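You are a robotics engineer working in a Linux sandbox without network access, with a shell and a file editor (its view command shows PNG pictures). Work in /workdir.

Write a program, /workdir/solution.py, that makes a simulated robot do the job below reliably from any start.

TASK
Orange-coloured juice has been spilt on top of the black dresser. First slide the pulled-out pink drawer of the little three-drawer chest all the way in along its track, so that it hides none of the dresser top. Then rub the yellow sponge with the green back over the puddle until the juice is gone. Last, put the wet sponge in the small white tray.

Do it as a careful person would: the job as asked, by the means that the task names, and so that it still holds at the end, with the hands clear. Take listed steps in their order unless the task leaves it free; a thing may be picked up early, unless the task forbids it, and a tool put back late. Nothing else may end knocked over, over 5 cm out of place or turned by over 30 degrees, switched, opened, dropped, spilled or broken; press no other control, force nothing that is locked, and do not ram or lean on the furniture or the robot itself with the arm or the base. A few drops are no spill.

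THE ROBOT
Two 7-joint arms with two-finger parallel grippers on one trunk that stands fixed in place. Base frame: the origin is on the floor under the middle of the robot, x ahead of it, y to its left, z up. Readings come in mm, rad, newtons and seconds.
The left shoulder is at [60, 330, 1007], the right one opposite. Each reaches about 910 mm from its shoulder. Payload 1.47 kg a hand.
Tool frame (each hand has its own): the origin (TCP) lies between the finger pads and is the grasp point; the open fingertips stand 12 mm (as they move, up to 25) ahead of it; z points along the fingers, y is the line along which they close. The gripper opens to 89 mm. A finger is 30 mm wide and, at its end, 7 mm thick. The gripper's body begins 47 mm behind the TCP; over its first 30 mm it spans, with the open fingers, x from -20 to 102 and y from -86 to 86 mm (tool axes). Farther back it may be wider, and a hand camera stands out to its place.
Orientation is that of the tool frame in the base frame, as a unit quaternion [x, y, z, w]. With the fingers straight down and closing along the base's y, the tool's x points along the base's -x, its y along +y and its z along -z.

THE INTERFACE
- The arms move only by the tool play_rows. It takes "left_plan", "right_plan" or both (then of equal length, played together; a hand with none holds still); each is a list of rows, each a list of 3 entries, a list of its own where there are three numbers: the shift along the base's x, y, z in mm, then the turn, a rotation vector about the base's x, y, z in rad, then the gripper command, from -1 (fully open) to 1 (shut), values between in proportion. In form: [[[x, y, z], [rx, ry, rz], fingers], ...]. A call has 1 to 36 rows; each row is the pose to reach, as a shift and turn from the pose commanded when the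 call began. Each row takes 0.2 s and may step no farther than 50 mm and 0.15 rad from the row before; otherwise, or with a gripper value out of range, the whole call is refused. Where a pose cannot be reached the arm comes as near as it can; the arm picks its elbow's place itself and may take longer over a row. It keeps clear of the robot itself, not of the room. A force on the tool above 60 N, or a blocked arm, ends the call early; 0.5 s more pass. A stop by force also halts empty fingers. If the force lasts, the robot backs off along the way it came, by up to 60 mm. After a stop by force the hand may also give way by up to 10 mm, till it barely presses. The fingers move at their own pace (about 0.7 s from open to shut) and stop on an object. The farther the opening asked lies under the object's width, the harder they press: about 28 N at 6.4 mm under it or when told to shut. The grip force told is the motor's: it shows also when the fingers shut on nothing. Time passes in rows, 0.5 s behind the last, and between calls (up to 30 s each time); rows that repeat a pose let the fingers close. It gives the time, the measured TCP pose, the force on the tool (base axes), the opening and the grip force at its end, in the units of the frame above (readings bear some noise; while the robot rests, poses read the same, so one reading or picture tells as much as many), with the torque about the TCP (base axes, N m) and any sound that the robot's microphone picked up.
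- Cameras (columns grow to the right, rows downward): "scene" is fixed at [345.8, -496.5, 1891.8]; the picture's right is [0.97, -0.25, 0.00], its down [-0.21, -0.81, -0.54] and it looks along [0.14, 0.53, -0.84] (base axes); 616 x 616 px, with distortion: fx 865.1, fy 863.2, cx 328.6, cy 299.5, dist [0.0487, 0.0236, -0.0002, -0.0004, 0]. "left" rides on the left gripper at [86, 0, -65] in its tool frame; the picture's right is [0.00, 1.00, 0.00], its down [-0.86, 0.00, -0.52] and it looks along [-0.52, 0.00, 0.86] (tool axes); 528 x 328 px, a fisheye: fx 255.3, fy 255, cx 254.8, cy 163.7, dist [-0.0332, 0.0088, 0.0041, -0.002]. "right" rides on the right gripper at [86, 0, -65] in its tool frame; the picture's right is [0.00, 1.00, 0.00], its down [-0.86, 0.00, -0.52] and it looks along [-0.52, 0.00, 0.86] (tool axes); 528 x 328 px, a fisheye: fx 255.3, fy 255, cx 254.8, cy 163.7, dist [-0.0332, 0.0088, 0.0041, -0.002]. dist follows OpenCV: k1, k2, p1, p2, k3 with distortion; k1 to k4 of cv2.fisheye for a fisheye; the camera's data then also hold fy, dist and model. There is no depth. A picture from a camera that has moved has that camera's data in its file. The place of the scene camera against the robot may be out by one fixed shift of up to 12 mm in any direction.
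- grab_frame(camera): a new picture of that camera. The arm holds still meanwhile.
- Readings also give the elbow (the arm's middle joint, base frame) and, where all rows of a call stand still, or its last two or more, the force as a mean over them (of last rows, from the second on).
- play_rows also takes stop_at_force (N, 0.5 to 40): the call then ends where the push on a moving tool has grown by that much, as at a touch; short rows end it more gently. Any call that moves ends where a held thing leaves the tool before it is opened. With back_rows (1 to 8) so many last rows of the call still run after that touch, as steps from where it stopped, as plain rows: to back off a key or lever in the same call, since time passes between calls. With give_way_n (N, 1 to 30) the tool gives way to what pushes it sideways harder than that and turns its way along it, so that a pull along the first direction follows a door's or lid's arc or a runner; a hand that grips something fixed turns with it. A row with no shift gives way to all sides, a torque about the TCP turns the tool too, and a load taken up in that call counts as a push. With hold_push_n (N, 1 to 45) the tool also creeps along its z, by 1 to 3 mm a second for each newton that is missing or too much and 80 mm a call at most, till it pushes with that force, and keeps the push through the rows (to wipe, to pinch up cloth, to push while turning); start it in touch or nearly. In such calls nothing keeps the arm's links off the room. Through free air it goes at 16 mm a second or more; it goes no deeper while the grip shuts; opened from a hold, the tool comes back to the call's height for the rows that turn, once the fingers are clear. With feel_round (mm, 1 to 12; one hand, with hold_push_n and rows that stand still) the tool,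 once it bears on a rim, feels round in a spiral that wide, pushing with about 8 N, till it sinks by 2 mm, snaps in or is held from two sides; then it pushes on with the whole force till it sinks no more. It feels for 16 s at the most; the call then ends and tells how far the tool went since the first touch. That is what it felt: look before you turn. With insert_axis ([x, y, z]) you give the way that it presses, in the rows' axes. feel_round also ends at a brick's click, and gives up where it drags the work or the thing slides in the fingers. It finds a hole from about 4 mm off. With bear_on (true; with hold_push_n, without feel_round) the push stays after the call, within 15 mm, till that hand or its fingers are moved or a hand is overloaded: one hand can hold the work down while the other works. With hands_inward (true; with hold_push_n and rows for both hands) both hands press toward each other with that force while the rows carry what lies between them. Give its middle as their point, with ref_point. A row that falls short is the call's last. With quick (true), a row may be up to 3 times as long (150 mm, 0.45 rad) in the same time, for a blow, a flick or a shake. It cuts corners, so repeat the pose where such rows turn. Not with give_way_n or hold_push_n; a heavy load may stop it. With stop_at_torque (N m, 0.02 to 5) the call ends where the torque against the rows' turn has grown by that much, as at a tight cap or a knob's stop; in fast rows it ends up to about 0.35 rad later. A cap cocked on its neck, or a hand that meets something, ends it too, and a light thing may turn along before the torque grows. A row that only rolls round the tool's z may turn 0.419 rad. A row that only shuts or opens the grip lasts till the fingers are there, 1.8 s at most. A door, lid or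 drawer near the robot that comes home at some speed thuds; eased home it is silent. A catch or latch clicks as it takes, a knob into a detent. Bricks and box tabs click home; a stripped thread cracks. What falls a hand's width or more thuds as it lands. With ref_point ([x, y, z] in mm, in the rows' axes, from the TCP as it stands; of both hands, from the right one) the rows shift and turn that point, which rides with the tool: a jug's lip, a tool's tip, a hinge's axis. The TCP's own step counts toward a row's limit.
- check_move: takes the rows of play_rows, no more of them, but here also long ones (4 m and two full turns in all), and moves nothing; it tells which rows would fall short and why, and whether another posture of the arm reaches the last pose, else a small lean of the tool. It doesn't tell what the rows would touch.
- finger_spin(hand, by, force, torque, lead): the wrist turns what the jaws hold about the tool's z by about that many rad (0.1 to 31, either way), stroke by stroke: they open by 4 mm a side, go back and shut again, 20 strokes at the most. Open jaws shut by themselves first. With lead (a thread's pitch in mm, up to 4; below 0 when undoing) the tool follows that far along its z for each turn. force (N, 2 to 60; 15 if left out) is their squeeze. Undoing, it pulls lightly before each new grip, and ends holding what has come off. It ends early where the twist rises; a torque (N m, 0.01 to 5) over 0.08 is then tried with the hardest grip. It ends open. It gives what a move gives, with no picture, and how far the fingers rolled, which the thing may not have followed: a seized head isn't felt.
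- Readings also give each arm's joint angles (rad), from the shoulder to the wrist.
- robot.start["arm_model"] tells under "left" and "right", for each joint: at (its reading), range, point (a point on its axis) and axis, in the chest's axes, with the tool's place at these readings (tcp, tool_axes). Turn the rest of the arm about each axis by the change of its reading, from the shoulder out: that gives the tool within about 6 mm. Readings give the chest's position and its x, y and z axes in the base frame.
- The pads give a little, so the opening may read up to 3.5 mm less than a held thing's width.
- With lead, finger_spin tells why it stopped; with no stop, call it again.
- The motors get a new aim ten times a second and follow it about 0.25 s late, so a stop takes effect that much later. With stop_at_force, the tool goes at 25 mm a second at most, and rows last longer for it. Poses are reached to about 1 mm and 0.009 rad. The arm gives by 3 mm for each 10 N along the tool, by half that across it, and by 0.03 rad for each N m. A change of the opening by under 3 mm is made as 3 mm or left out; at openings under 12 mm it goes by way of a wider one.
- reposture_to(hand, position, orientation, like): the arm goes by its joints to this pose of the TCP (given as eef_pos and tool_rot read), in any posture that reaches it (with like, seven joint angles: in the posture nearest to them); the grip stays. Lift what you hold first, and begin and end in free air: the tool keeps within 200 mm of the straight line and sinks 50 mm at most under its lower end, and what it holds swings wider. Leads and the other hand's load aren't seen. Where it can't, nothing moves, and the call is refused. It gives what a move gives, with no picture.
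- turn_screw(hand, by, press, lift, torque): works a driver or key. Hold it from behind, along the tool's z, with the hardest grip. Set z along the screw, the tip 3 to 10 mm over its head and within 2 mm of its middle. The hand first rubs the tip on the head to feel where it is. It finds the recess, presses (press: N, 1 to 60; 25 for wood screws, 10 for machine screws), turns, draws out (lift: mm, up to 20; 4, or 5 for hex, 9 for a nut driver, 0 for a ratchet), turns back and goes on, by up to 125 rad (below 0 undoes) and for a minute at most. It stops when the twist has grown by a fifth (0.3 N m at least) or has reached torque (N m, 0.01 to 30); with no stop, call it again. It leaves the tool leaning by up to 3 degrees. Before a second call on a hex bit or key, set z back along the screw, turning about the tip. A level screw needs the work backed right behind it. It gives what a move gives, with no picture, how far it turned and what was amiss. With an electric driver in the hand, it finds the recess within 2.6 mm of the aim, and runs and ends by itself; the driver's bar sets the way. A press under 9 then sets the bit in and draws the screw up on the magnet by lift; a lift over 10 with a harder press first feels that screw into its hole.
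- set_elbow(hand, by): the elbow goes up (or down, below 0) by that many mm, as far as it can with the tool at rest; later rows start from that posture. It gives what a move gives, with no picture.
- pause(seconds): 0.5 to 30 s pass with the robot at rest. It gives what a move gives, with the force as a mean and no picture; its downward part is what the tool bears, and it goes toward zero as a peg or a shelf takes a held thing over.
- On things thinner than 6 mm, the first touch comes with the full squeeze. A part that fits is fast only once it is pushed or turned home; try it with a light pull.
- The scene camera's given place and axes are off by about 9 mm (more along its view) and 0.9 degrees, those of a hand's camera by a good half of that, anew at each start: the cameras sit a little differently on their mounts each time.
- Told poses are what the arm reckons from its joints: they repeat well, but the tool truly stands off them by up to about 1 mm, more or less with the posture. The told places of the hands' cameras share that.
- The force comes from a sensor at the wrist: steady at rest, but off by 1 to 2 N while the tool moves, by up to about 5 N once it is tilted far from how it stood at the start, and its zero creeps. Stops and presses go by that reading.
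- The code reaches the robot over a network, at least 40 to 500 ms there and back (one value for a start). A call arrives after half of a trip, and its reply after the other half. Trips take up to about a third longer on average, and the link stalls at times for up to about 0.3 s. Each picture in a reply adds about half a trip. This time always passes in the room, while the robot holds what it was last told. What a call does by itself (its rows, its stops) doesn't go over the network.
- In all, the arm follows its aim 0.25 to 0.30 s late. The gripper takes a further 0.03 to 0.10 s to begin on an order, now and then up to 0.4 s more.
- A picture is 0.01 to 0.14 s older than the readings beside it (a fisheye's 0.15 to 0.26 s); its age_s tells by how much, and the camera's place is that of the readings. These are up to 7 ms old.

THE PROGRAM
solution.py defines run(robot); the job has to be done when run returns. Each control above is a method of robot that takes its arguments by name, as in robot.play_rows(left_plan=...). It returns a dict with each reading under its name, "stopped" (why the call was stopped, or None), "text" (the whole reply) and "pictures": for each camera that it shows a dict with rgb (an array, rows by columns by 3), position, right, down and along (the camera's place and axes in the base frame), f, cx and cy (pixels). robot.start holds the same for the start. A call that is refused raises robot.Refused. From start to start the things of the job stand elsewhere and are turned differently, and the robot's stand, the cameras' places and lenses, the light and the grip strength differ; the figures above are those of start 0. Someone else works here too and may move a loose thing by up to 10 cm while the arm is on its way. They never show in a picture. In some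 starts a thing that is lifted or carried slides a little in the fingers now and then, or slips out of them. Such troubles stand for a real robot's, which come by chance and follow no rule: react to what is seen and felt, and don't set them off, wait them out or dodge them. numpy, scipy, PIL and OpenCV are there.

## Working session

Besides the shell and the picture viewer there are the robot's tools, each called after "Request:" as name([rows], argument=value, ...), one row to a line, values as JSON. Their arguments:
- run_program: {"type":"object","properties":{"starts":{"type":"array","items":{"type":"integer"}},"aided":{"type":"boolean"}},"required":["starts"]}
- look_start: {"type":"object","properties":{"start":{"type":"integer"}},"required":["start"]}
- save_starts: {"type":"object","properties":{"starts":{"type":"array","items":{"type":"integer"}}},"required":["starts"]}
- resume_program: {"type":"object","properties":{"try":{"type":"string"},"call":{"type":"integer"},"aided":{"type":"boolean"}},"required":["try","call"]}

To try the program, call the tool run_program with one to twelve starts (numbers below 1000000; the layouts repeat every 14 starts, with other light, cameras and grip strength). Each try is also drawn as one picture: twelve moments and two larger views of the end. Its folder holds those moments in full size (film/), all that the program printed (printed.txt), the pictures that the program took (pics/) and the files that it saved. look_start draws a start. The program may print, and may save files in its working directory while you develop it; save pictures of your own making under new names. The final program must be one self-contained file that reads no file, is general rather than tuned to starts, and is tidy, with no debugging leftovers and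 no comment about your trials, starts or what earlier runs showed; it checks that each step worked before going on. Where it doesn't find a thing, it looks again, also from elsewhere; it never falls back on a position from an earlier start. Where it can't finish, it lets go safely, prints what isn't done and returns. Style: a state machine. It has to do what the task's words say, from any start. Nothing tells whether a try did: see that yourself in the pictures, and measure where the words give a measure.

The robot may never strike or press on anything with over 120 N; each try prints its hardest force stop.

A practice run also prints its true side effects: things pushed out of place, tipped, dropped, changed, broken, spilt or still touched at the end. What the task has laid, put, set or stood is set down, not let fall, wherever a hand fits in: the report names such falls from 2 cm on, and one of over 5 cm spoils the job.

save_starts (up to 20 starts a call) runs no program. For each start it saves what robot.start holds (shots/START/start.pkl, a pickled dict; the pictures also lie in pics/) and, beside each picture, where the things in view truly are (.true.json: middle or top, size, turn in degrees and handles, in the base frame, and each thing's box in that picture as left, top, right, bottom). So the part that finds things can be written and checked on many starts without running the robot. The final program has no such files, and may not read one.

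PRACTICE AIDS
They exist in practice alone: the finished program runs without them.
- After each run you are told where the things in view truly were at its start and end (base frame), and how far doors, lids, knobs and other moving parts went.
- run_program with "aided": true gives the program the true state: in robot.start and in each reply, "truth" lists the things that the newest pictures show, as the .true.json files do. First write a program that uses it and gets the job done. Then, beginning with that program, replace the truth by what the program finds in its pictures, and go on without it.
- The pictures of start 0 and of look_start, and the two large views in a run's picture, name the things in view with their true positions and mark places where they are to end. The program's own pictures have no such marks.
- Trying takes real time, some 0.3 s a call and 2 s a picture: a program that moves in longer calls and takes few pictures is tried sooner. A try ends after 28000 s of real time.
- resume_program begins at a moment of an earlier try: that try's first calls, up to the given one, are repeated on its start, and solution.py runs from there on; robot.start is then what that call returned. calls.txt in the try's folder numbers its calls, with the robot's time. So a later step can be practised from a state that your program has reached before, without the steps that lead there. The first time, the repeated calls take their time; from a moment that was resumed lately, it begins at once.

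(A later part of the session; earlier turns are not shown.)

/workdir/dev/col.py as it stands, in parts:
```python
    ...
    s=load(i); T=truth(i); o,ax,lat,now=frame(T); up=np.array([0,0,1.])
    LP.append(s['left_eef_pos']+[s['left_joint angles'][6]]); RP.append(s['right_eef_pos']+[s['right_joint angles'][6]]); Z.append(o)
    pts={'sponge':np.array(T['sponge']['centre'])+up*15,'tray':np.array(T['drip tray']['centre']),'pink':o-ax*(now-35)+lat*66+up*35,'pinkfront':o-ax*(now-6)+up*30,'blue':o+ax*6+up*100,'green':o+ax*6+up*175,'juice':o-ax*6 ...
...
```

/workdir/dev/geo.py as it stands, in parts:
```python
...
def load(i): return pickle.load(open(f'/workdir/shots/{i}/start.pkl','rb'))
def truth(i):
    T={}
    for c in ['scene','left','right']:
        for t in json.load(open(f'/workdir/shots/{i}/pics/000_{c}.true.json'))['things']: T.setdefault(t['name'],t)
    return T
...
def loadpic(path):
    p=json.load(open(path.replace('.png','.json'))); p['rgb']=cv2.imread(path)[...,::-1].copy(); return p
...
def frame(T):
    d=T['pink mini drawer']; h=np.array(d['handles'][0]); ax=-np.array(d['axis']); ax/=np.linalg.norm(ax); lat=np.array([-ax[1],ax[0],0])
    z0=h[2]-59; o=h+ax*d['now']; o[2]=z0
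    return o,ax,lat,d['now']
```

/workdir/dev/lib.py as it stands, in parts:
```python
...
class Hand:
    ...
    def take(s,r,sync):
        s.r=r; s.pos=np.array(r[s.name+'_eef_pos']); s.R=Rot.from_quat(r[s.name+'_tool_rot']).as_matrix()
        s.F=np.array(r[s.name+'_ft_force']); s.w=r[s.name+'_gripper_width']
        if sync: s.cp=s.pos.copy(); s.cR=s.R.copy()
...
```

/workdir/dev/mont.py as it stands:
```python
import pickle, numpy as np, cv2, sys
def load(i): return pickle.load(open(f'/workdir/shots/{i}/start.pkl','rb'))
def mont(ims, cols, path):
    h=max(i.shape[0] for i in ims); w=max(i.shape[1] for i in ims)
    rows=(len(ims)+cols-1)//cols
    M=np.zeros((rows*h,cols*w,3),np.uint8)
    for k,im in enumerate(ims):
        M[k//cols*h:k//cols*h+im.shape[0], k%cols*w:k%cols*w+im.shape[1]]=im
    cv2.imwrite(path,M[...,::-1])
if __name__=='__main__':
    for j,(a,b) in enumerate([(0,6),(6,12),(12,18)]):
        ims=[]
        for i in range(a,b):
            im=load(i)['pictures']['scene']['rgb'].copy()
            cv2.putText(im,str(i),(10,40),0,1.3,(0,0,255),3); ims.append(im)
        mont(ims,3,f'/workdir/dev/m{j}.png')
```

View /workdir/dev/m0.png

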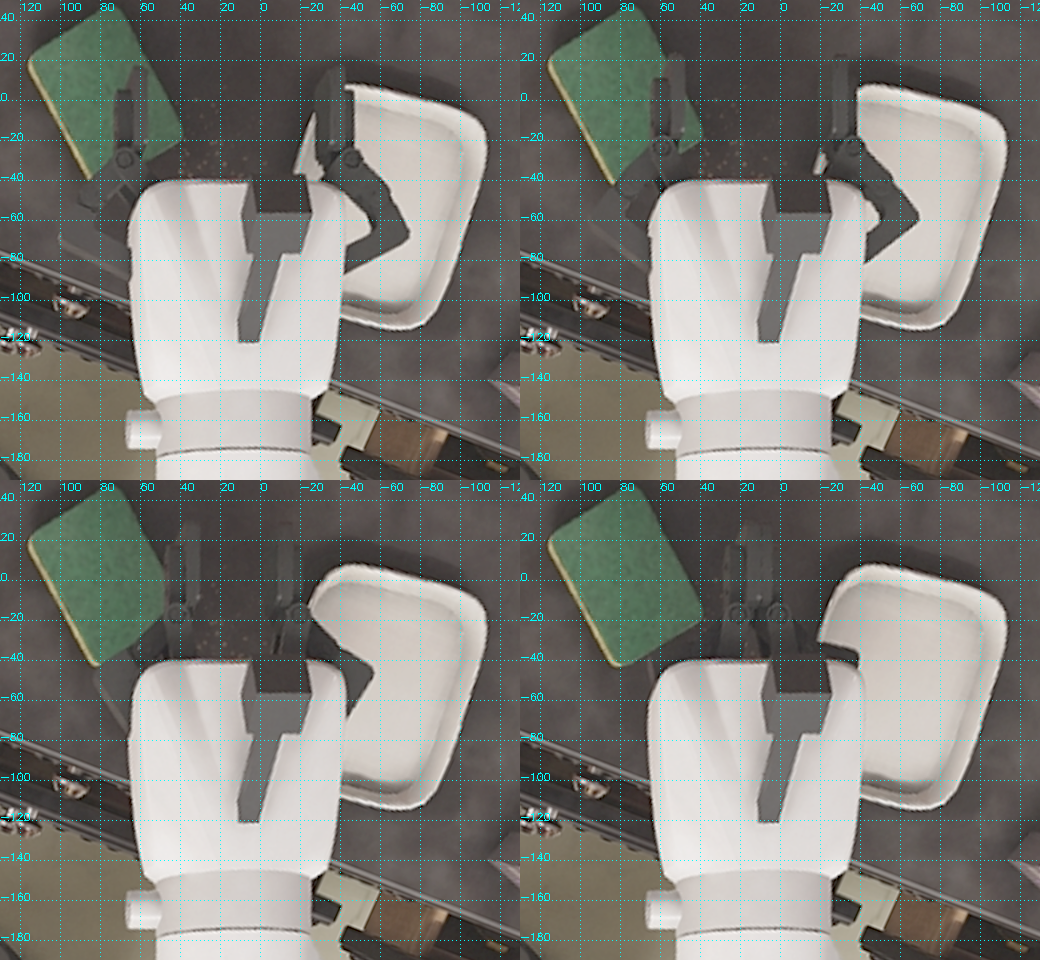

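```bash
cd /workdir; cat > dev/vis.py <<'E'
import cv2
import numpy as np
from scipy import ndimage

UP = np.array([0.0, 0.0, 1.0])
FACE_FOOT = 8.0
DRAWER_PITCH = 73.0
LIP_HEIGHT = 55.0


def heading(degrees):
    angle = np.radians(degrees)
    return np.array([np.cos(angle), np.sin(angle), 0.0])


class Frame:
    """Level axes: depth along a heading, side to its left, height upward."""

    def __init__(self, origin, yaw):
        self.origin = np.array(origin, float)
        self.yaw = yaw
        self.axes = np.array([heading(yaw), heading(yaw + 90), UP])

    def to_base(self, points):
        return np.asarray(points, float) @ self.axes + self.origin

    def from_base(self, points):
        return (np.asarray(points, float) - self.origin) @ self.axes.T


class View:
    """A picture together with the camera that took it."""

    def __init__(self, picture):
        self.rgb = cv2.GaussianBlur(picture["rgb"].astype(np.float32) / 255, (0, 0), 0.7)
        self.hue, self.sat, self.val = np.moveaxis(cv2.cvtColor(self.rgb, cv2.COLOR_RGB2HSV), -1, 0)
        self.eye = np.array(picture["position"], float)
        self.axes = np.array([picture["right"], picture["down"], picture["along"]], float)
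        self.lens = np.array([[picture["f"], 0, picture["cx"]], [0, picture["fy"], picture["cy"]], [0, 0, 1.0]])
        self.dist = np.array(picture["dist"], float)
        self.fisheye = picture["model"] == "fisheye"

    def project(self, points):
        x, y, z = np.moveaxis((points - self.eye) @ self.axes.T, -1, 0)
        off_axis, k = np.hypot(x, y) + 1e-9, self.dist
        if self.fisheye:
            angle = np.arctan2(off_axis, z)
            scale = angle * np.polyval([*k[::-1], 1], angle ** 2) / off_axis
        else:
            scale = np.polyval([k[4], k[1], k[0], 1], (off_axis / z) ** 2) / z
        return np.stack([x * scale, y * scale], -1) * self.lens.diagonal()[:2] + self.lens[:2, 2]

    def ray(self, mask):
        row, column = ndimage.center_of_mass(mask)
        undistort = cv2.fisheye.undistortPoints if self.fisheye else cv2.undistortPoints
        way = np.append(undistort(np.array([[[column, row]]]), self.lens, self.dist).ravel(), 1) @ self.axes
        return way / np.linalg.norm(way)

    def sample(self, image, points):
        pixels = self.project(points).astype(np.float32)
        return cv2.remap(image.astype(np.float32), pixels, None, cv2.INTER_LINEAR)

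    def colour(self, hue, spread, sat, val, most_sat=1.0):
        near_hue = abs((self.hue - hue + 180) % 360 - 180) < spread
        return near_hue & (self.sat > sat) & (self.sat <= most_sat) & (self.val > val)


def blobs(mask, least):
    labels, count = ndimage.label(ndimage.binary_opening(mask))
    sizes = np.bincount(labels.ravel())
    return [labels == k for k in range(1, count + 1) if sizes[k] >= least]


def grown(mask, by):
    return ndimage.maximum_filter(mask, 2 * by + 1)


def grid(depths, sides, height):
    depth, side = np.meshgrid(depths, sides, indexing="ij")
    return np.stack([depth, side, np.full_like(depth, height, float)], -1)


def drawer_masks(view):
    """The pink drawer and the blue one, which lies between pink and green; None if not in view."""
    pink = view.colour(345, 26, 0.25, 0.25, most_sat=0.7)
    by_pink, by_green = grown(pink, 14), grown(view.colour(142, 20, 0.33, 0.3), 14)

    def between(blob):
        return min((blob & by_pink).sum(), (blob & by_green).sum())

    blue = max(blobs(view.colour(213, 20, 0.42, 0.2), 60), key=between, default=None)
    if blue is None or between(blue) < 10:
        return None
    by_blue = grown(blue, 14)
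    pink = max(blobs(pink, 150), key=lambda blob: (blob & by_blue).sum() * np.sqrt(blob.sum()), default=None)
    if pink is None or not (pink & by_blue).any():
        return None
    return pink, blue


def front_edge(view, mask, frame, height):
    """Depth and slope of a mask's straight near edge, if that edge lies at this height of the frame."""
    depths, sides = np.arange(-220, 160, 0.5), np.arange(-130.0, 130)
    inside = view.sample(mask, frame.to_base(grid(depths, sides, height))) > 0.5
    depth, side = depths[inside.argmax(0)][inside.any(0)], sides[inside.any(0)]
    if len(side) < 60:
        return None
    best = np.zeros(len(side), bool)
    for slope in np.arange(-0.35, 0.35, 0.01):
        offset = depth - slope * side
        agree = abs(offset[:, None] - offset) < 1.2
        best = max(best, agree[agree.sum(1).argmax()], key=np.sum)
    if best.sum() < 50:
        return None
    slope, offset = np.polyfit(side[best], depth[best], 1)
    return offset, slope, best.sum(), side[best].mean()
E
cat > dev/t2.py <<'E'
import sys; sys.path.insert(0,'dev')
from geo import truth, frame, loadpic
from vis import *
from mont import mont
import glob
np.set_printoptions(precision=1,suppress=True,linewidth=200)
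ims=[]; E=[]
for i in [0,1,2,3,4,5,6,7,8,9,10,13]:
    o,ax,lat,now=frame(truth(i)); F=Frame(o,np.degrees(np.arctan2(ax[1],ax[0])))
    V=[View(loadpic(f)) for f in sorted(glob.glob(f'runs/011_start{i}/pics/*_right.png'))[1:]]
    M=[drawer_masks(v) for v in V]
    out=[]
    for v,(pk,bl) in zip(V,M):
        a=front_edge(v,pk,F,8); b=front_edge(v,bl,F,81)
        out+=[a[0]+now,np.degrees(a[1]),a[2],a[3],b[0],np.degrees(b[1]),b[2],b[3],b[0]-a[0]-now]
        im=(v.rgb*255).astype(np.uint8)
        for m,c in((pk,(255,255,0)),(bl,(0,255,255))): im[m&~ndimage.binary_erosion(m)]=c
        ims.append(im[:300,150:400])
    print(i,np.array(out)); E.append(out)
print(np.mean(E,0)); print(np.std(E,0))
mont(ims,6,'dev/m0.png')
E
python3 dev/t2.py
```

```text
Traceback (most recent call last):
  File "/workdir/dev/t2.py", line 13, in <module>
    for v,(pk,bl) in zip(V,M):
          ^^^^^^^
TypeError: cannot unpack non-iterable NoneType object
```

View /workdir/dev/m0.png

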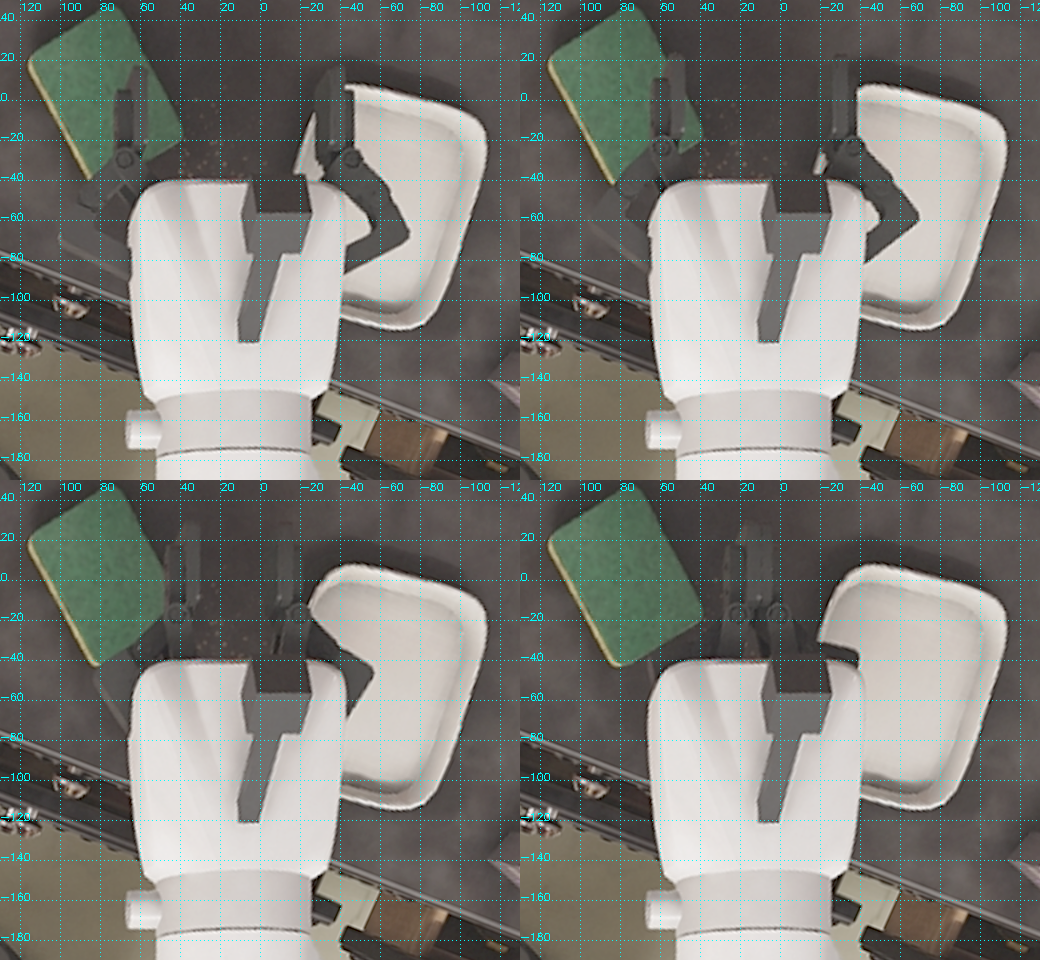

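```bash
cd /workdir; python3 - <<'E'
import re
s=open('dev/vis.py').read()
a=s.index('def drawer_masks'); b=s.index('def front_edge')
s=s[:a]+'''def drawer_masks(view):
    """The pink drawer and the blue one, which lies between pink and green; None if not in view."""
    pinks = blobs(view.colour(345, 26, 0.25, 0.25, most_sat=0.7), 150)
    greens = blobs(view.colour(142, 20, 0.33, 0.3), 60)
    best, found = 10, None
    for blue in blobs(view.colour(213, 20, 0.42, 0.2), 60):
        close = ndimage.distance_transform_edt(~blue) < 0.6 * np.sqrt(blue.sum())
        green = max(((blob & close).sum() for blob in greens), default=0)
        for pink in pinks:
            score = min(green, (pink & close).sum())
            if score > best:
                best, found = score, (pink, blue)
    return found


'''+s[b:]
open('dev/vis.py','w').write(s)
E
python3 dev/t2.py
cat > dev/t3.py <<'E'
import sys; sys.path.insert(0,'dev')
from geo import truth, frame, load
from vis import *
from mont import mont
import time
np.set_printoptions(precision=1,suppress=True,linewidth=200)
bad=[]; t0=time.time()
for i in range(100):
    s=load(i); o,ax,lat,now=frame(truth(i)); c=o-ax*(now-45)+[0,0,35]
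    for cam in ['scene','left','right']:
        v=View(s['pictures'][cam]); m=drawer_masks(v); e=None
        if m: d=v.ray(m[0]); w=c-v.eye; e=np.linalg.norm(w-d*(w@d))
        if e is None or e>45:
            print(i,cam,e and round(e),end='; '); im=s['pictures'][cam]['rgb'].copy()
            if m: im[m[0]]=(255,255,0); im[m[1]]=(0,255,255)
            bad.append(cv2.resize(im,None,fx=.6,fy=.6))
print(time.time()-t0)
if bad: mont(bad[:25],5,'dev/m1.png')
E
python3 dev/t3.py
```

```text
0 [ -1.6  -0.5  96.   -7.5  -4.3  -0.5  87.    0.8  -2.7   3.1  -0.1 101.   -8.    5.   -2.7  94.    7.5   1.9]
1 [  6.3  -1.3 106.   -5.4  10.5  -1.3  80.    1.    4.2   6.   -0.9 113.   -4.3  14.5  -3.8 105.   -2.2   8.5]
2 [  4.6  -1.2 107.   -4.    2.2  -2.2  81.   -0.7  -2.3   6.2  -0.6 112.   -3.5   7.2  -2.6 104.   -0.8   1. ]
3 [  2.3  -0.6 106.    7.5   3.6  -0.5  82.    7.    1.3   2.8  -0.  119.    8.    9.5  -3.4  93.    9.3   6.7]
4 [  8.2  -1.  100.   -3.   12.9  -1.7  81.    1.5   4.6   6.9  -0.4 113.    0.4  15.   -3.4  90.    7.8   8.1]
5 [  3.1  -1.  112.   -5.5   0.8  -0.5  77.   -5.1  -2.3   3.7  -0.2 116.   -4.5   4.8  -1.5  96.    1.9   1. ]
6 [  1.5  -1.  115.    1.    6.6  -0.7  77.    4.2   5.1   1.   -0.5 124.    4.5   8.3  -3.8  94.    1.    7.3]
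7 [ 22.    0.1 107.   -2.6  22.1   0.6  71.   -2.4   0.1  20.6   0.8 114.    3.   22.9  -1.7  97.   -2.2   2.3]
8 [  1.2   0.3 104.   -8.    3.6   0.6  84.   -8.9   2.4   1.1   0.3 113.   -8.    5.   -1.6 104.  -10.2   3.9]
9 [ 10.9   0.6 103.   -3.7  12.6  -1.2  74.  -13.4   1.7  10.6   0.5 116.   -4.2  15.1  -2.3  99.   -4.3   4.5]
10 [ -3.1  -1.  105.   -8.8 -10.9  -1.8  76.   -2.8  -7.9   0.9  -0.4 113.   -8.   -2.8  -3.4 109.   -5.9  -3.7]
13 [ -1.   -0.6 103.   -7.    0.2  -0.5  80.    0.5   1.2   0.3   0.  114.   -3.5   5.1  -3.   82.   11.9   4.7]
[  4.5  -0.6 105.3  -3.9   5.   -0.8  79.2  -1.5   0.4   5.3  -0.1 114.   -2.3   9.1  -2.8  97.2   1.1   3.9]
[6.6 0.6 4.8 4.3 8.3 0.8 4.2 5.3 3.6 5.5 0.5 5.1 5.  6.5 0.8 7.2 6.5 3.4]
1 left None; 14 left None; 15 left None; 15 right None; 23 scene 45; 24 left None; 24 right None; 29 left None; 29 right None; 32 left None; 32 right None; 41 right None; 43 left None; 46 right None; 52 left None; 62 right None; 63 right None; 66 left None; 71 left None; 71 right None; 73 right None; 77 left None; 80 left None; 85 left None; 94 right None; 95 right None; 99 left None; 10.768773317337036
```

View /workdir/dev/m0.png

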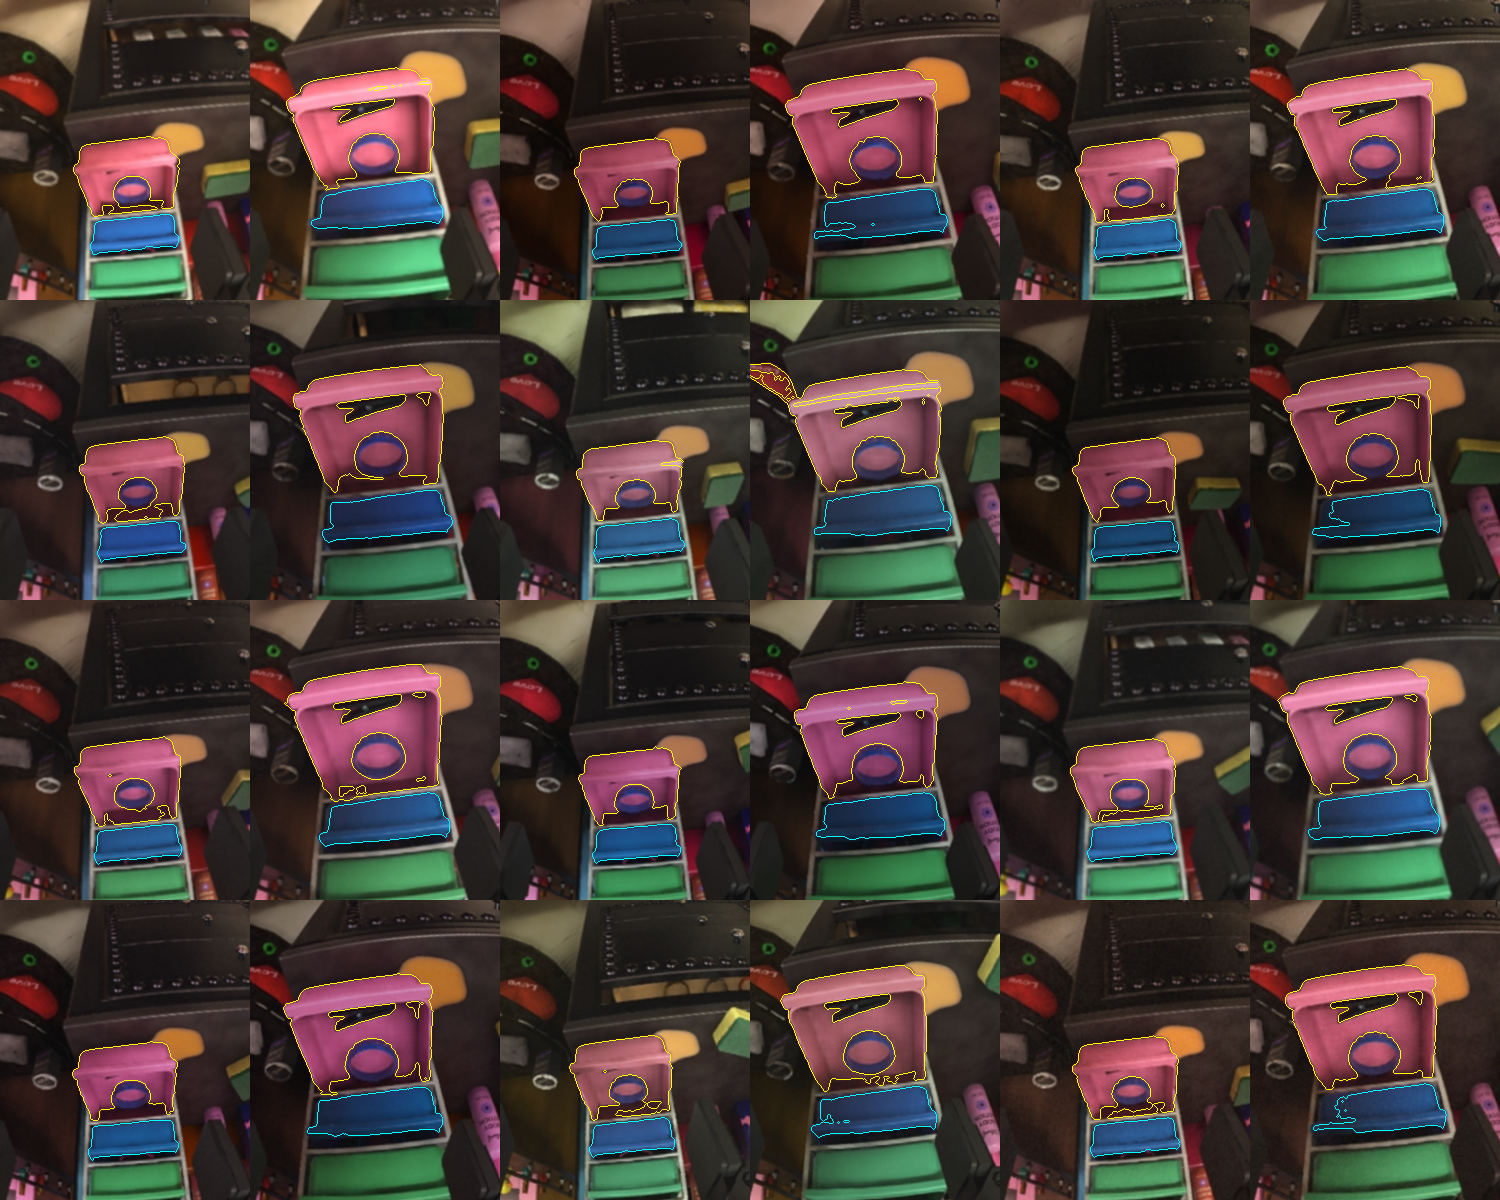

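```bash
cd /workdir; cat > dev/t4.py <<'E'
import sys; sys.path.insert(0,'dev')
from geo import load, Rot
from vis import *
from mont import mont
np.set_printoptions(precision=1,suppress=True,linewidth=200)
ims=[]; acc={}
Y,X=np.meshgrid(np.arange(-90,90,.5),np.arange(50,-50,-.5))
for i in range(100):
    s=load(i)
    for cam in ['left','right']:
        v=View(s['pictures'][cam]); R=Rot.from_quat(s[cam+'_tool_rot']).as_matrix(); t=np.array(s[cam+'_eef_pos'])
        if i<8: print(i,cam,(v.eye-t)@R,np.round(v.axes@R,3).ravel().tolist())
        P=t+X[...,None]*R[:,0]+Y[...,None]*R[:,1]+12*R[:,2]
        im=v.sample(v.rgb,P); acc.setdefault(cam,[]).append(im)
        if cam=='left' and i<19:
            im=(255*im**.6).astype(np.uint8)
            for x in(15,-15):
                for y in (44.4,-44.4,51.4,-51.4): cv2.circle(im,(int((y+90)*2),int((50-x)*2)),1,(0,255,255),-1)
            cv2.putText(im,str(i),(5,20),0,.6,(0,255,255),2); ims.append(im)
im=(255*np.median(acc['left'],0)**.6).astype(np.uint8)
for x in(15,-15):
    for y in (44.4,-44.4,51.4,-51.4): cv2.circle(im,(int((y+90)*2),int((50-x)*2)),1,(0,255,255),-1)
mont(ims+[im],4,'dev/m0.png')
E
python3 dev/t4.py
```

```text
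0 left [ 86.6  -0.3 -65.8] [0.001, 1.0, -0.002, -0.856, -0.0, -0.517, -0.517, 0.002, 0.856]
0 right [ 86.8  -0.6 -64.6] [-0.001, 1.0, -0.001, -0.856, -0.001, -0.516, -0.516, 0.001, 0.856]
1 left [ 86.5  -0.  -65.7] [-0.001, 1.0, 0.001, -0.855, -0.0, -0.518, -0.518, -0.001, 0.855]
1 right [ 86.6  -0.7 -64.6] [0.001, 1.0, -0.0, -0.856, 0.001, -0.517, -0.517, 0.001, 0.856]
2 left [ 86.5  -0.4 -65.4] [-0.001, 1.0, 0.002, -0.856, 0.001, -0.517, -0.517, -0.002, 0.856]
2 right [ 86.7  -0.5 -64.7] [0.001, 1.0, 0.002, -0.857, 0.002, -0.516, -0.516, -0.001, 0.857]
3 left [ 86.4  -0.3 -65.7] [0.0, 1.0, -0.001, -0.856, -0.0, -0.517, -0.517, 0.001, 0.856]
3 right [ 86.6  -0.7 -64.8] [0.001, 1.0, -0.001, -0.856, 0.0, -0.517, -0.517, 0.001, 0.856]
4 left [ 86.1  -0.1 -65.8] [-0.002, 1.0, 0.001, -0.857, -0.001, -0.516, -0.516, -0.002, 0.857]
4 right [ 86.6  -0.6 -64.3] [-0.0, 1.0, 0.002, -0.856, 0.001, -0.516, -0.516, -0.002, 0.856]
5 left [ 86.6  -0.1 -65.9] [-0.001, 1.0, -0.0, -0.857, -0.001, -0.516, -0.516, 0.0, 0.857]
5 right [ 86.6  -0.6 -64.8] [0.0, 1.0, -0.001, -0.857, -0.0, -0.515, -0.515, 0.001, 0.857]
6 left [ 86.3   0.1 -65.1] [-0.001, 1.0, 0.002, -0.856, 0.0, -0.518, -0.518, -0.002, 0.856]
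6 right [ 86.7  -0.7 -64.7] [-0.0, 1.0, 0.001, -0.856, 0.0, -0.516, -0.516, -0.001, 0.856]
7 left [ 86.6  -0.4 -65.6] [0.001, 1.0, -0.001, -0.856, 0.0, -0.517, -0.517, 0.001, 0.856]
7 right [ 87.   -0.4 -64.5] [0.001, 1.0, 0.001, -0.856, 0.001, -0.517, -0.517, -0.0, 0.856]
```

View /workdir/dev/m0.png

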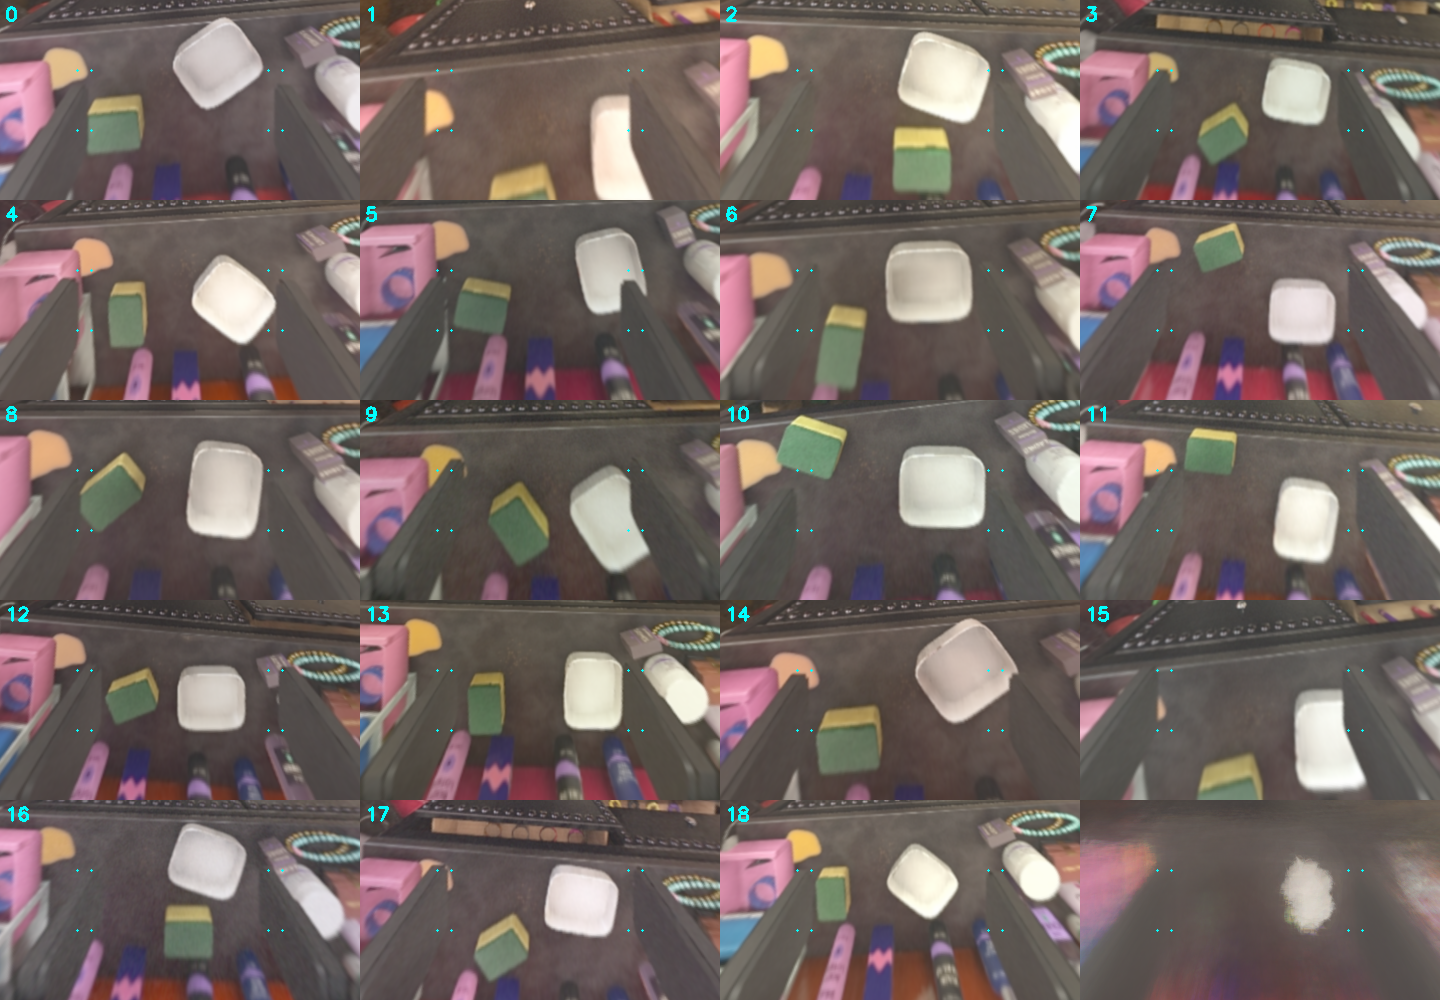

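```bash
cd /workdir; cat > dev/t5.py <<'E'
import sys; sys.path.insert(0,'dev')
from geo import loadpic, Rot
from vis import *
from mont import mont
import glob
np.set_printoptions(precision=1,suppress=True,linewidth=200)
CAM=np.array([[0,1,0],[-.856,0,-.517],[-.517,0,.856]]); EYE=np.array([86.5,-.2,-65.6])
ims=[]
for i in [0,1,2,4,7,9]:
    v=View(loadpic(sorted(glob.glob(f'runs/011_start{i}/pics/*_left.png'))[-1])); v.axes=CAM; v.eye=EYE
    im=cv2.resize((255*v.rgb[190:,30:490]**.6).astype(np.uint8),None,fx=3,fy=3,interpolation=cv2.INTER_CUBIC)
    for s in(1,-1):
        P=np.array([[-15,44.4,-25],[-15,44.4,12],[15,44.4,12],[15,51.4,12],[15,51.4,-25]])*[1,s,1]
        uv=(v.project(P)-[30,190]+.5)*3-.5
        cv2.polylines(im,[uv.round().astype(np.int32)],False,(0,255,255),1)
    ims.append(im)
mont(ims[:4],1,'dev/m0.png')
E
python3 dev/t5.py
```

```text
(no output)
```

View /workdir/dev/m0.png

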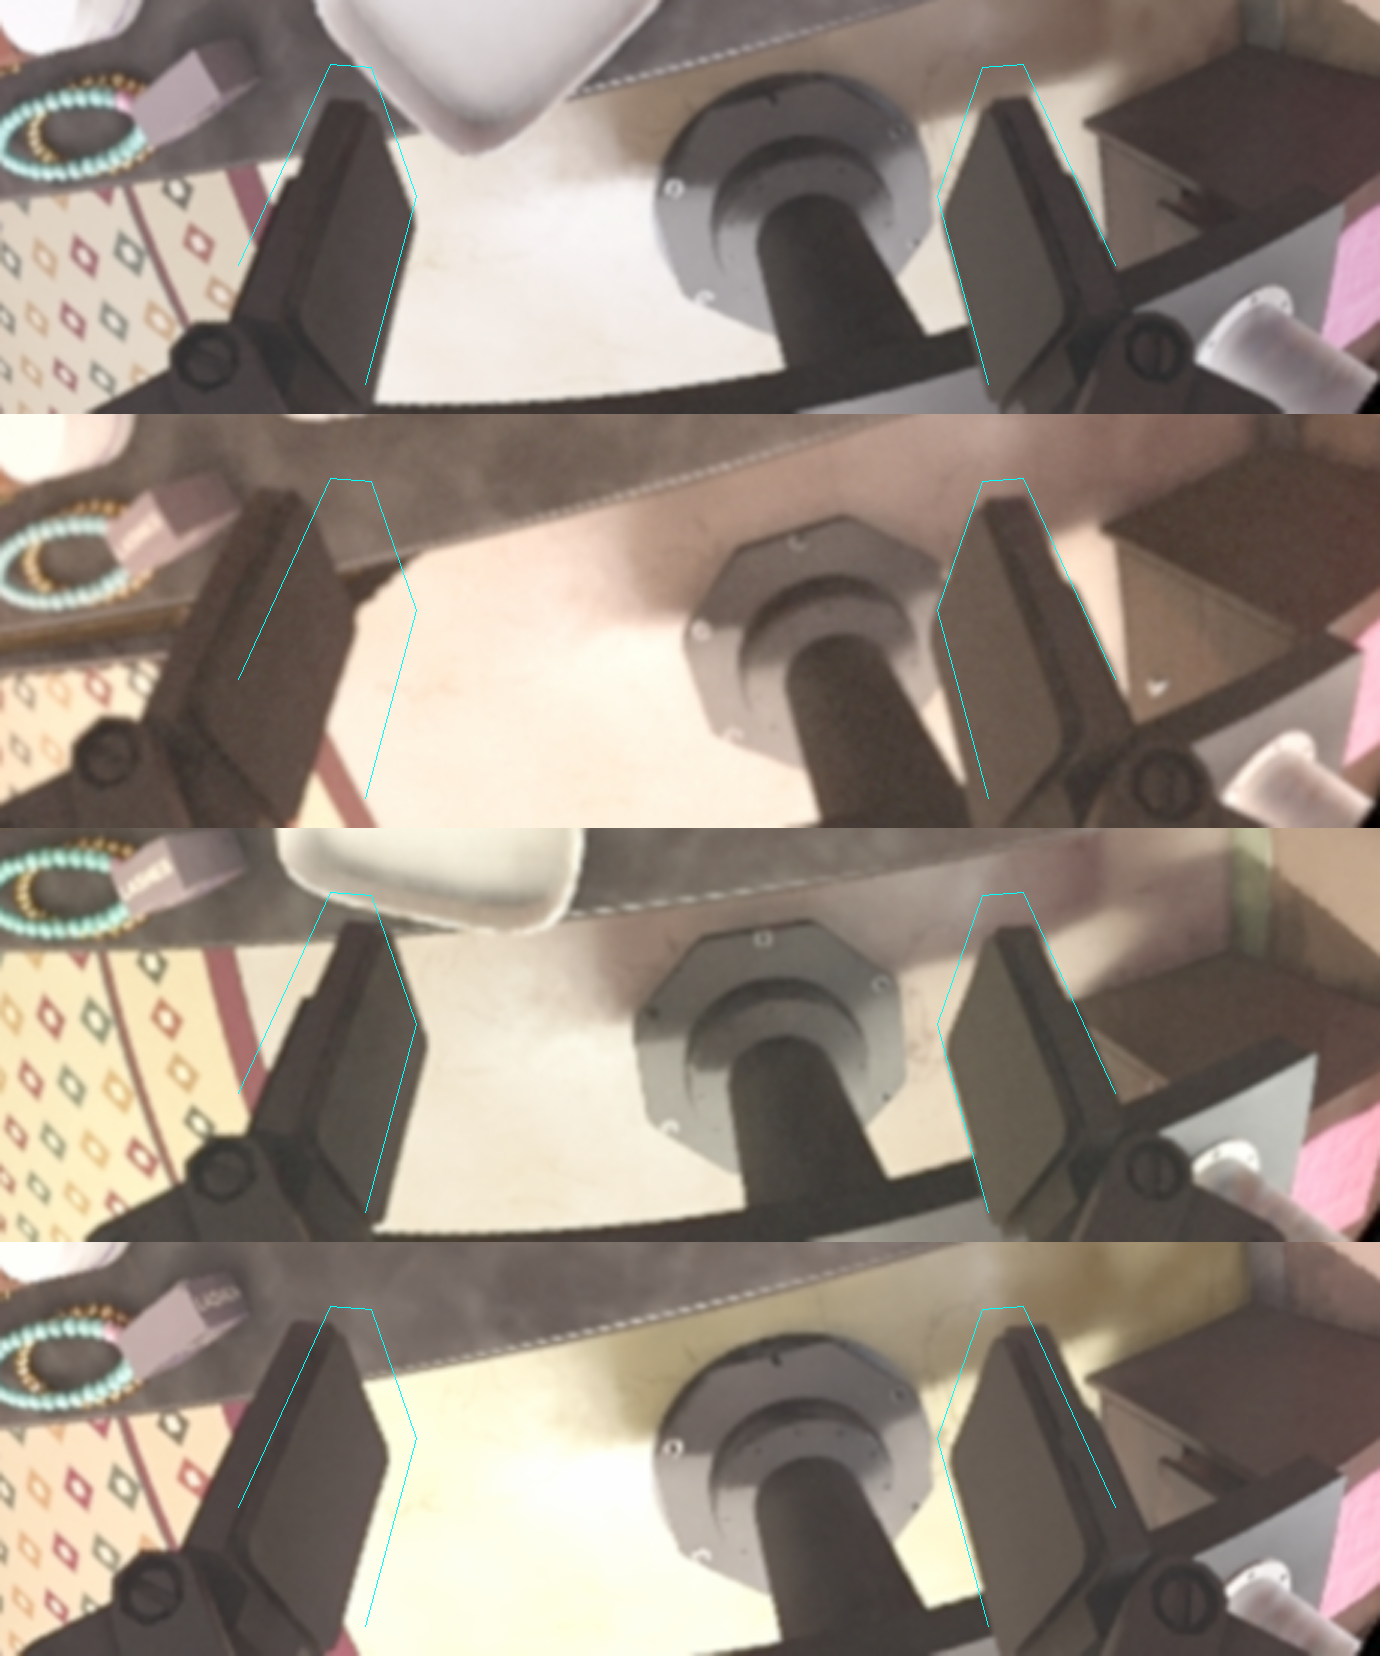

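```bash
cd /workdir; python3 - <<'E'
s=open('dev/vis.py').read()
s=s.replace('view.colour(213, 20, 0.42, 0.2)','view.colour(213, 20, 0.42, 0.13)')
s+='''

def traced(corners, spacing):
    """Evenly spaced points along a polyline."""
    corners = np.asarray(corners, float)
    way = np.r_[0, np.cumsum(np.linalg.norm(np.diff(corners, axis=0), axis=1))]
    stops = np.arange(0, way[-1], spacing)
    return np.stack([np.interp(stops, way, column) for column in corners.T], -1)


def lattice(*ranges):
    return np.stack(np.meshgrid(*ranges, indexing="ij"), -1).reshape(-1, len(ranges))


def edge_step(view, image, outlines):
    """How much the image rises across each outline point, from the outline's right to its left."""
    pixels = view.project(outlines)
    tangent = np.gradient(pixels, axis=-2)
    across = 2.0 * tangent[..., ::-1] * [1, -1] / np.linalg.norm(tangent, axis=-1, keepdims=True)
    left, right = (cv2.remap(image, (pixels + sign * across).astype(np.float32), None, cv2.INTER_LINEAR,
                             borderMode=cv2.BORDER_REPLICATE) for sign in (1, -1))
    return left - right


def climb(score, start, steps):
    """The parameters near start with the best score, by a shrinking pattern search."""
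    best, pattern = np.array(start, float), lattice(*[[0, -1, 1]] * len(start)) * steps
    for shrink in np.repeat([1, 0.5, 0.25], 4):
        trials = best + shrink * pattern
        best = trials[score(trials).argmax()]
    return best


FINGER = [(-15, 44.4, -22), (-15, 44.4, 12), (15, 44.4, 12), (15, 51.4, 12), (15, 51.4, -2), (15, 54, -3), (15, 54, -25)]

def camera_error(view, tcp, axes):
    """The shift, in tool axes, that lays the known outline of the open fingers on their picture."""
    outline = traced(FINGER, 2.0)
    darkness = -np.log(view.val + 0.03)

    def score(shifts):
        steps = [side * edge_step(view, darkness, tcp + (outline * [1, side, 1] - shifts[:, None]) @ axes.T)
                 for side in (1, -1)]
        return np.tanh(2.5 * np.concatenate(steps, -1)).mean(-1)

    shifts = lattice(*[np.arange(-15, 15.1, 1.25)] * 3)
    best = climb(score, shifts[score(shifts).argmax()], [0.6, 0.6, 0.6])
    return best, score(best[None])[0]


def rounded_box(length, width, radius):
    turns = np.radians(np.arange(0, 361, 15) + 7.5)
    around = np.stack([np.cos(turns), np.sin(turns)], -1)
    return traced(radius * around + np.sign(around) * [length / 2 - radius, width / 2 - radius], 4.0)


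def placed(outline, poses):
    """An outline laid level at each of the poses (depth, side, height, yaw)."""
    poses = np.asarray(poses, float)[..., None, :]
    flat = (outline[:, 0] + 1j * outline[:, 1]) * np.exp(1j * np.radians(poses[..., 3]))
    return np.stack([flat.real, flat.imag, 0 * flat.real], -1) + poses[..., :3]


def find_flat(view, frame, likeness, outline, height, area):
    """Pose (depth, side, height, yaw) and fit of the level outline that best encloses the likeness."""
    depths, sides = (np.arange(low, high, 3.0) for low, high in area)
    chart = view.sample(likeness, frame.to_base(grid(depths, sides, height)))
    best = (-np.inf,)
    for yaw in range(-90, 90, 6):
        kernel = np.zeros((71, 71), np.float32)
        for scale, weight in ((1.25, -1), (1.0, 1)):
            corners = placed(outline * scale, (0, 0, 0, yaw))[:, 1::-1] / 3 + 35
            cv2.fillPoly(kernel, [corners.round().astype(np.int32)], weight)
        match = cv2.filter2D(chart, -1, kernel, borderType=cv2.BORDER_CONSTANT)
        row, column = np.unravel_index(match.argmax(), match.shape)
        best = max(best, (match.max(), depths[row], sides[column], height, yaw))

    def score(poses):
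        return edge_step(view, likeness, frame.to_base(placed(outline, poses))).mean(-1)

    pose = climb(score, best[1:], [1.5, 1.5, 3, 2])
    return pose, score(pose[None])[0]


def ramp(values, low, high):
    return np.clip((values - low) / (high - low), 0, 1).astype(np.float32)


def greenness(view):
    red, green, blue = np.moveaxis(view.rgb + 0.02, -1, 0)
    return ramp(np.log(green / np.maximum(red, blue)), 0.0, 0.25)


def whiteness(view):
    return ramp(view.val, 0.3, 0.6) * ramp(view.sat, 0.45, 0.3)
'''
open('dev/vis.py','w').write(s)
E
cat > dev/t6.py <<'E'
import sys; sys.path.insert(0,'dev')
from geo import loadpic, Rot, truth, frame
from vis import *
from mont import mont
import glob,time
np.set_printoptions(precision=1,suppress=True,linewidth=200)
CAM=np.array([[0,1,0],[-.856,0,-.517],[-.517,0,.856]]); EYE=np.array([86.5,-.2,-65.6])
ims=[]; E=[]
def tp(t,F):
    c=F.from_base(np.array([list(c[:2])+[0] for c in t['corners']])); e=max([c[1]-c[0],c[2]-c[1]],key=np.linalg.norm)
    return np.r_[F.from_base(t['centre'])[:2],t['top_z']-F.origin[2],np.degrees(np.arctan2(e[1],e[0]))]
for i in [0,1,2,3,4,5,6,7,8,9,10,13]:
    T=truth(i); o,ax,lat,now=frame(T); F=Frame(o,np.degrees(np.arctan2(ax[1],ax[0])))
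    v=View(loadpic(sorted(glob.glob(f'runs/011_start{i}/pics/*_left.png'))[-1]))
    R=Rot.from_matrix(v.axes.T@CAM).as_matrix(); tcp=v.eye-R@EYE
    t0=time.time(); fix,q=camera_error(v,tcp,R); t1=time.time()
    im=(255*v.rgb**.7).astype(np.uint8); out=[]; qs=[q]
    for k in(0,1):
        v.eye=v.eye+k*R@fix
        for name,like,ol,h in(('sponge',greenness,rounded_box(90,60,5),32),([n for n in T if 'tray' in n or 'dish' in n][0],whiteness,rounded_box(144,120,25),24)):
            p,q=find_flat(v,F,like(v),ol,h,((-170,170),(0,560)))
            e=p-tp(T[name],F); e[3]=(e[3]+90)%180-90; out+=list(e)
            if k:
                qs.append(q)
                for u in v.project(F.to_base(placed(ol,p))): cv2.circle(im,tuple(u.round().astype(int)),0,(255,0,0))
    for s in(1,-1):
        for u in v.project(tcp+(traced(FINGER,2)*[1,s,1])@R.T): cv2.circle(im,tuple(u.round().astype(int)),0,(0,255,255))
    print(i,fix,np.round(qs,2).tolist(),np.array(out)); E.append(np.r_[fix,out]); ims.append(im)
print(t1-t0,time.time()-t1,name); print(np.mean(E,0)); print(np.std(E,0)); mont(ims,3,'dev/m0.png')
E
python3 dev/t6.py
```

```text
Traceback (most recent call last):
  File "/workdir/dev/t6.py", line 22, in <module>
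    e=p-tp(T[name],F); e[3]=(e[3]+90)%180-90; out+=list(e)
        ~~^^^^^^^^^^^
  File "/workdir/dev/t6.py", line 10, in tp
    c=F.from_base(np.array([list(c[:2])+[0] for c in t['corners']])); e=max([c[1]-c[0],c[2]-c[1]],key=np.linalg.norm)
                                                     ~^^^^^^^^^^^
KeyError: 'corners'
```

```bash
cd /workdir; python3 - <<'E'
import sys; sys.path.insert(0,'dev')
from geo import *
for i in (0,1,2,3):
    T=truth(i)
    for n in T:
        if n=='sponge' or 'tray' in n or 'dish' in n: print(i,n,T[n])
E
cat dev/tab.py | head -30
```

```text
0 sponge {'name': 'sponge', 'centre': [649.0, 11.0, 886.0], 'corners': [[684.0, -31.0, 873.0], [675.0, 58.0, 873.0], [615.0, 52.0, 873.0], [624.0, -37.0, 887.0]], 'top_z': 902.0, 'box': [414, 323, 487, 405]}
0 drip tray {'name': 'drip tray', 'centre': [535.0, 201.0, 882.0], 'size': [144.0, 120.0, 24.0], 'yaw': -55.0, 'tilt': 0, 'foot_top_z': [870.0, 894.0], 'box': [272, 220, 387, 318]}
1 sponge {'name': 'sponge', 'centre': [738.0, 102.0, 891.0], 'corners': [[779.0, 67.0, 878.0], [755.0, 153.0, 878.0], [697.0, 137.0, 878.0], [721.0, 51.0, 904.0]], 'top_z': 907.0, 'box': [152, 331, 229, 421]}
1 drip tray {'name': 'drip tray', 'centre': [648.0, 273.0, 887.0], 'size': [144.0, 120.0, 24.0], 'yaw': -179.0, 'tilt': 0, 'foot_top_z': [875.0, 900.0], 'box': [211, 459, 337, 570]}
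2 sponge {'name': 'sponge', 'centre': [692.0, 147.0, 889.0], 'corners': [[722.0, 102.0, 876.0], [723.0, 191.0, 889.0], [663.0, 192.0, 876.0], [662.0, 102.0, 876.0]], 'top_z': 904.0, 'box': [104, 206, 188, 276]}
2 drip tray {'name': 'drip tray', 'centre': [547.0, 184.0, 885.0], 'size': [144.0, 120.0, 24.0], 'yaw': -108.0, 'tilt': 0, 'foot_top_z': [873.0, 897.0], 'box': [103, 304, 213, 398]}
3 sponge {'name': 'sponge', 'centre': [706.0, -44.0, 882.0], 'corners': [[755.0, -66.0, 869.0], [707.0, 10.0, 882.0], [656.0, -23.0, 869.0], [705.0, -98.0, 869.0]], 'top_z': 897.0, 'box': [130, 325, 222, 416]}
3 drip tray {'name': 'drip tray', 'centre': [607.0, 120.0, 878.0], 'size': [144.0, 120.0, 24.0], 'yaw': -100.0, 'tilt': 0, 'foot_top_z': [866.0, 890.0], 'box': [229, 427, 334, 557]}
import json,sys,pickle,numpy as np,glob,os
ids=sorted(int(os.path.basename(p)) for p in glob.glob('shots/*'))
for i in ids:
    s=pickle.load(open(f'shots/{i}/start.pkl','rb'))
    T={}
    for c in ['scene','left','right']:
        for t in json.load(open(f'shots/{i}/pics/000_{c}.true.json'))['things']: T.setdefault(t['name'],t)
    d=T['pink mini drawer']; sp=T['sponge']; tr=T['drip tray']
    print(i,'D',d['centre'],d['handles'],d['axis'],d['now'],'| S',sp['centre'],sp.get('top_z'),'| T',tr['centre'],tr['size'],tr['yaw'],tr['foot_top_z'])
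    print('     ',sp.get('corners'),'L',s['left_eef_pos'],'R',s['right_eef_pos'],'cam',s['pictures']['scene']['position'],s['pictures']['scene']['f'])
print({k for k in T})
```

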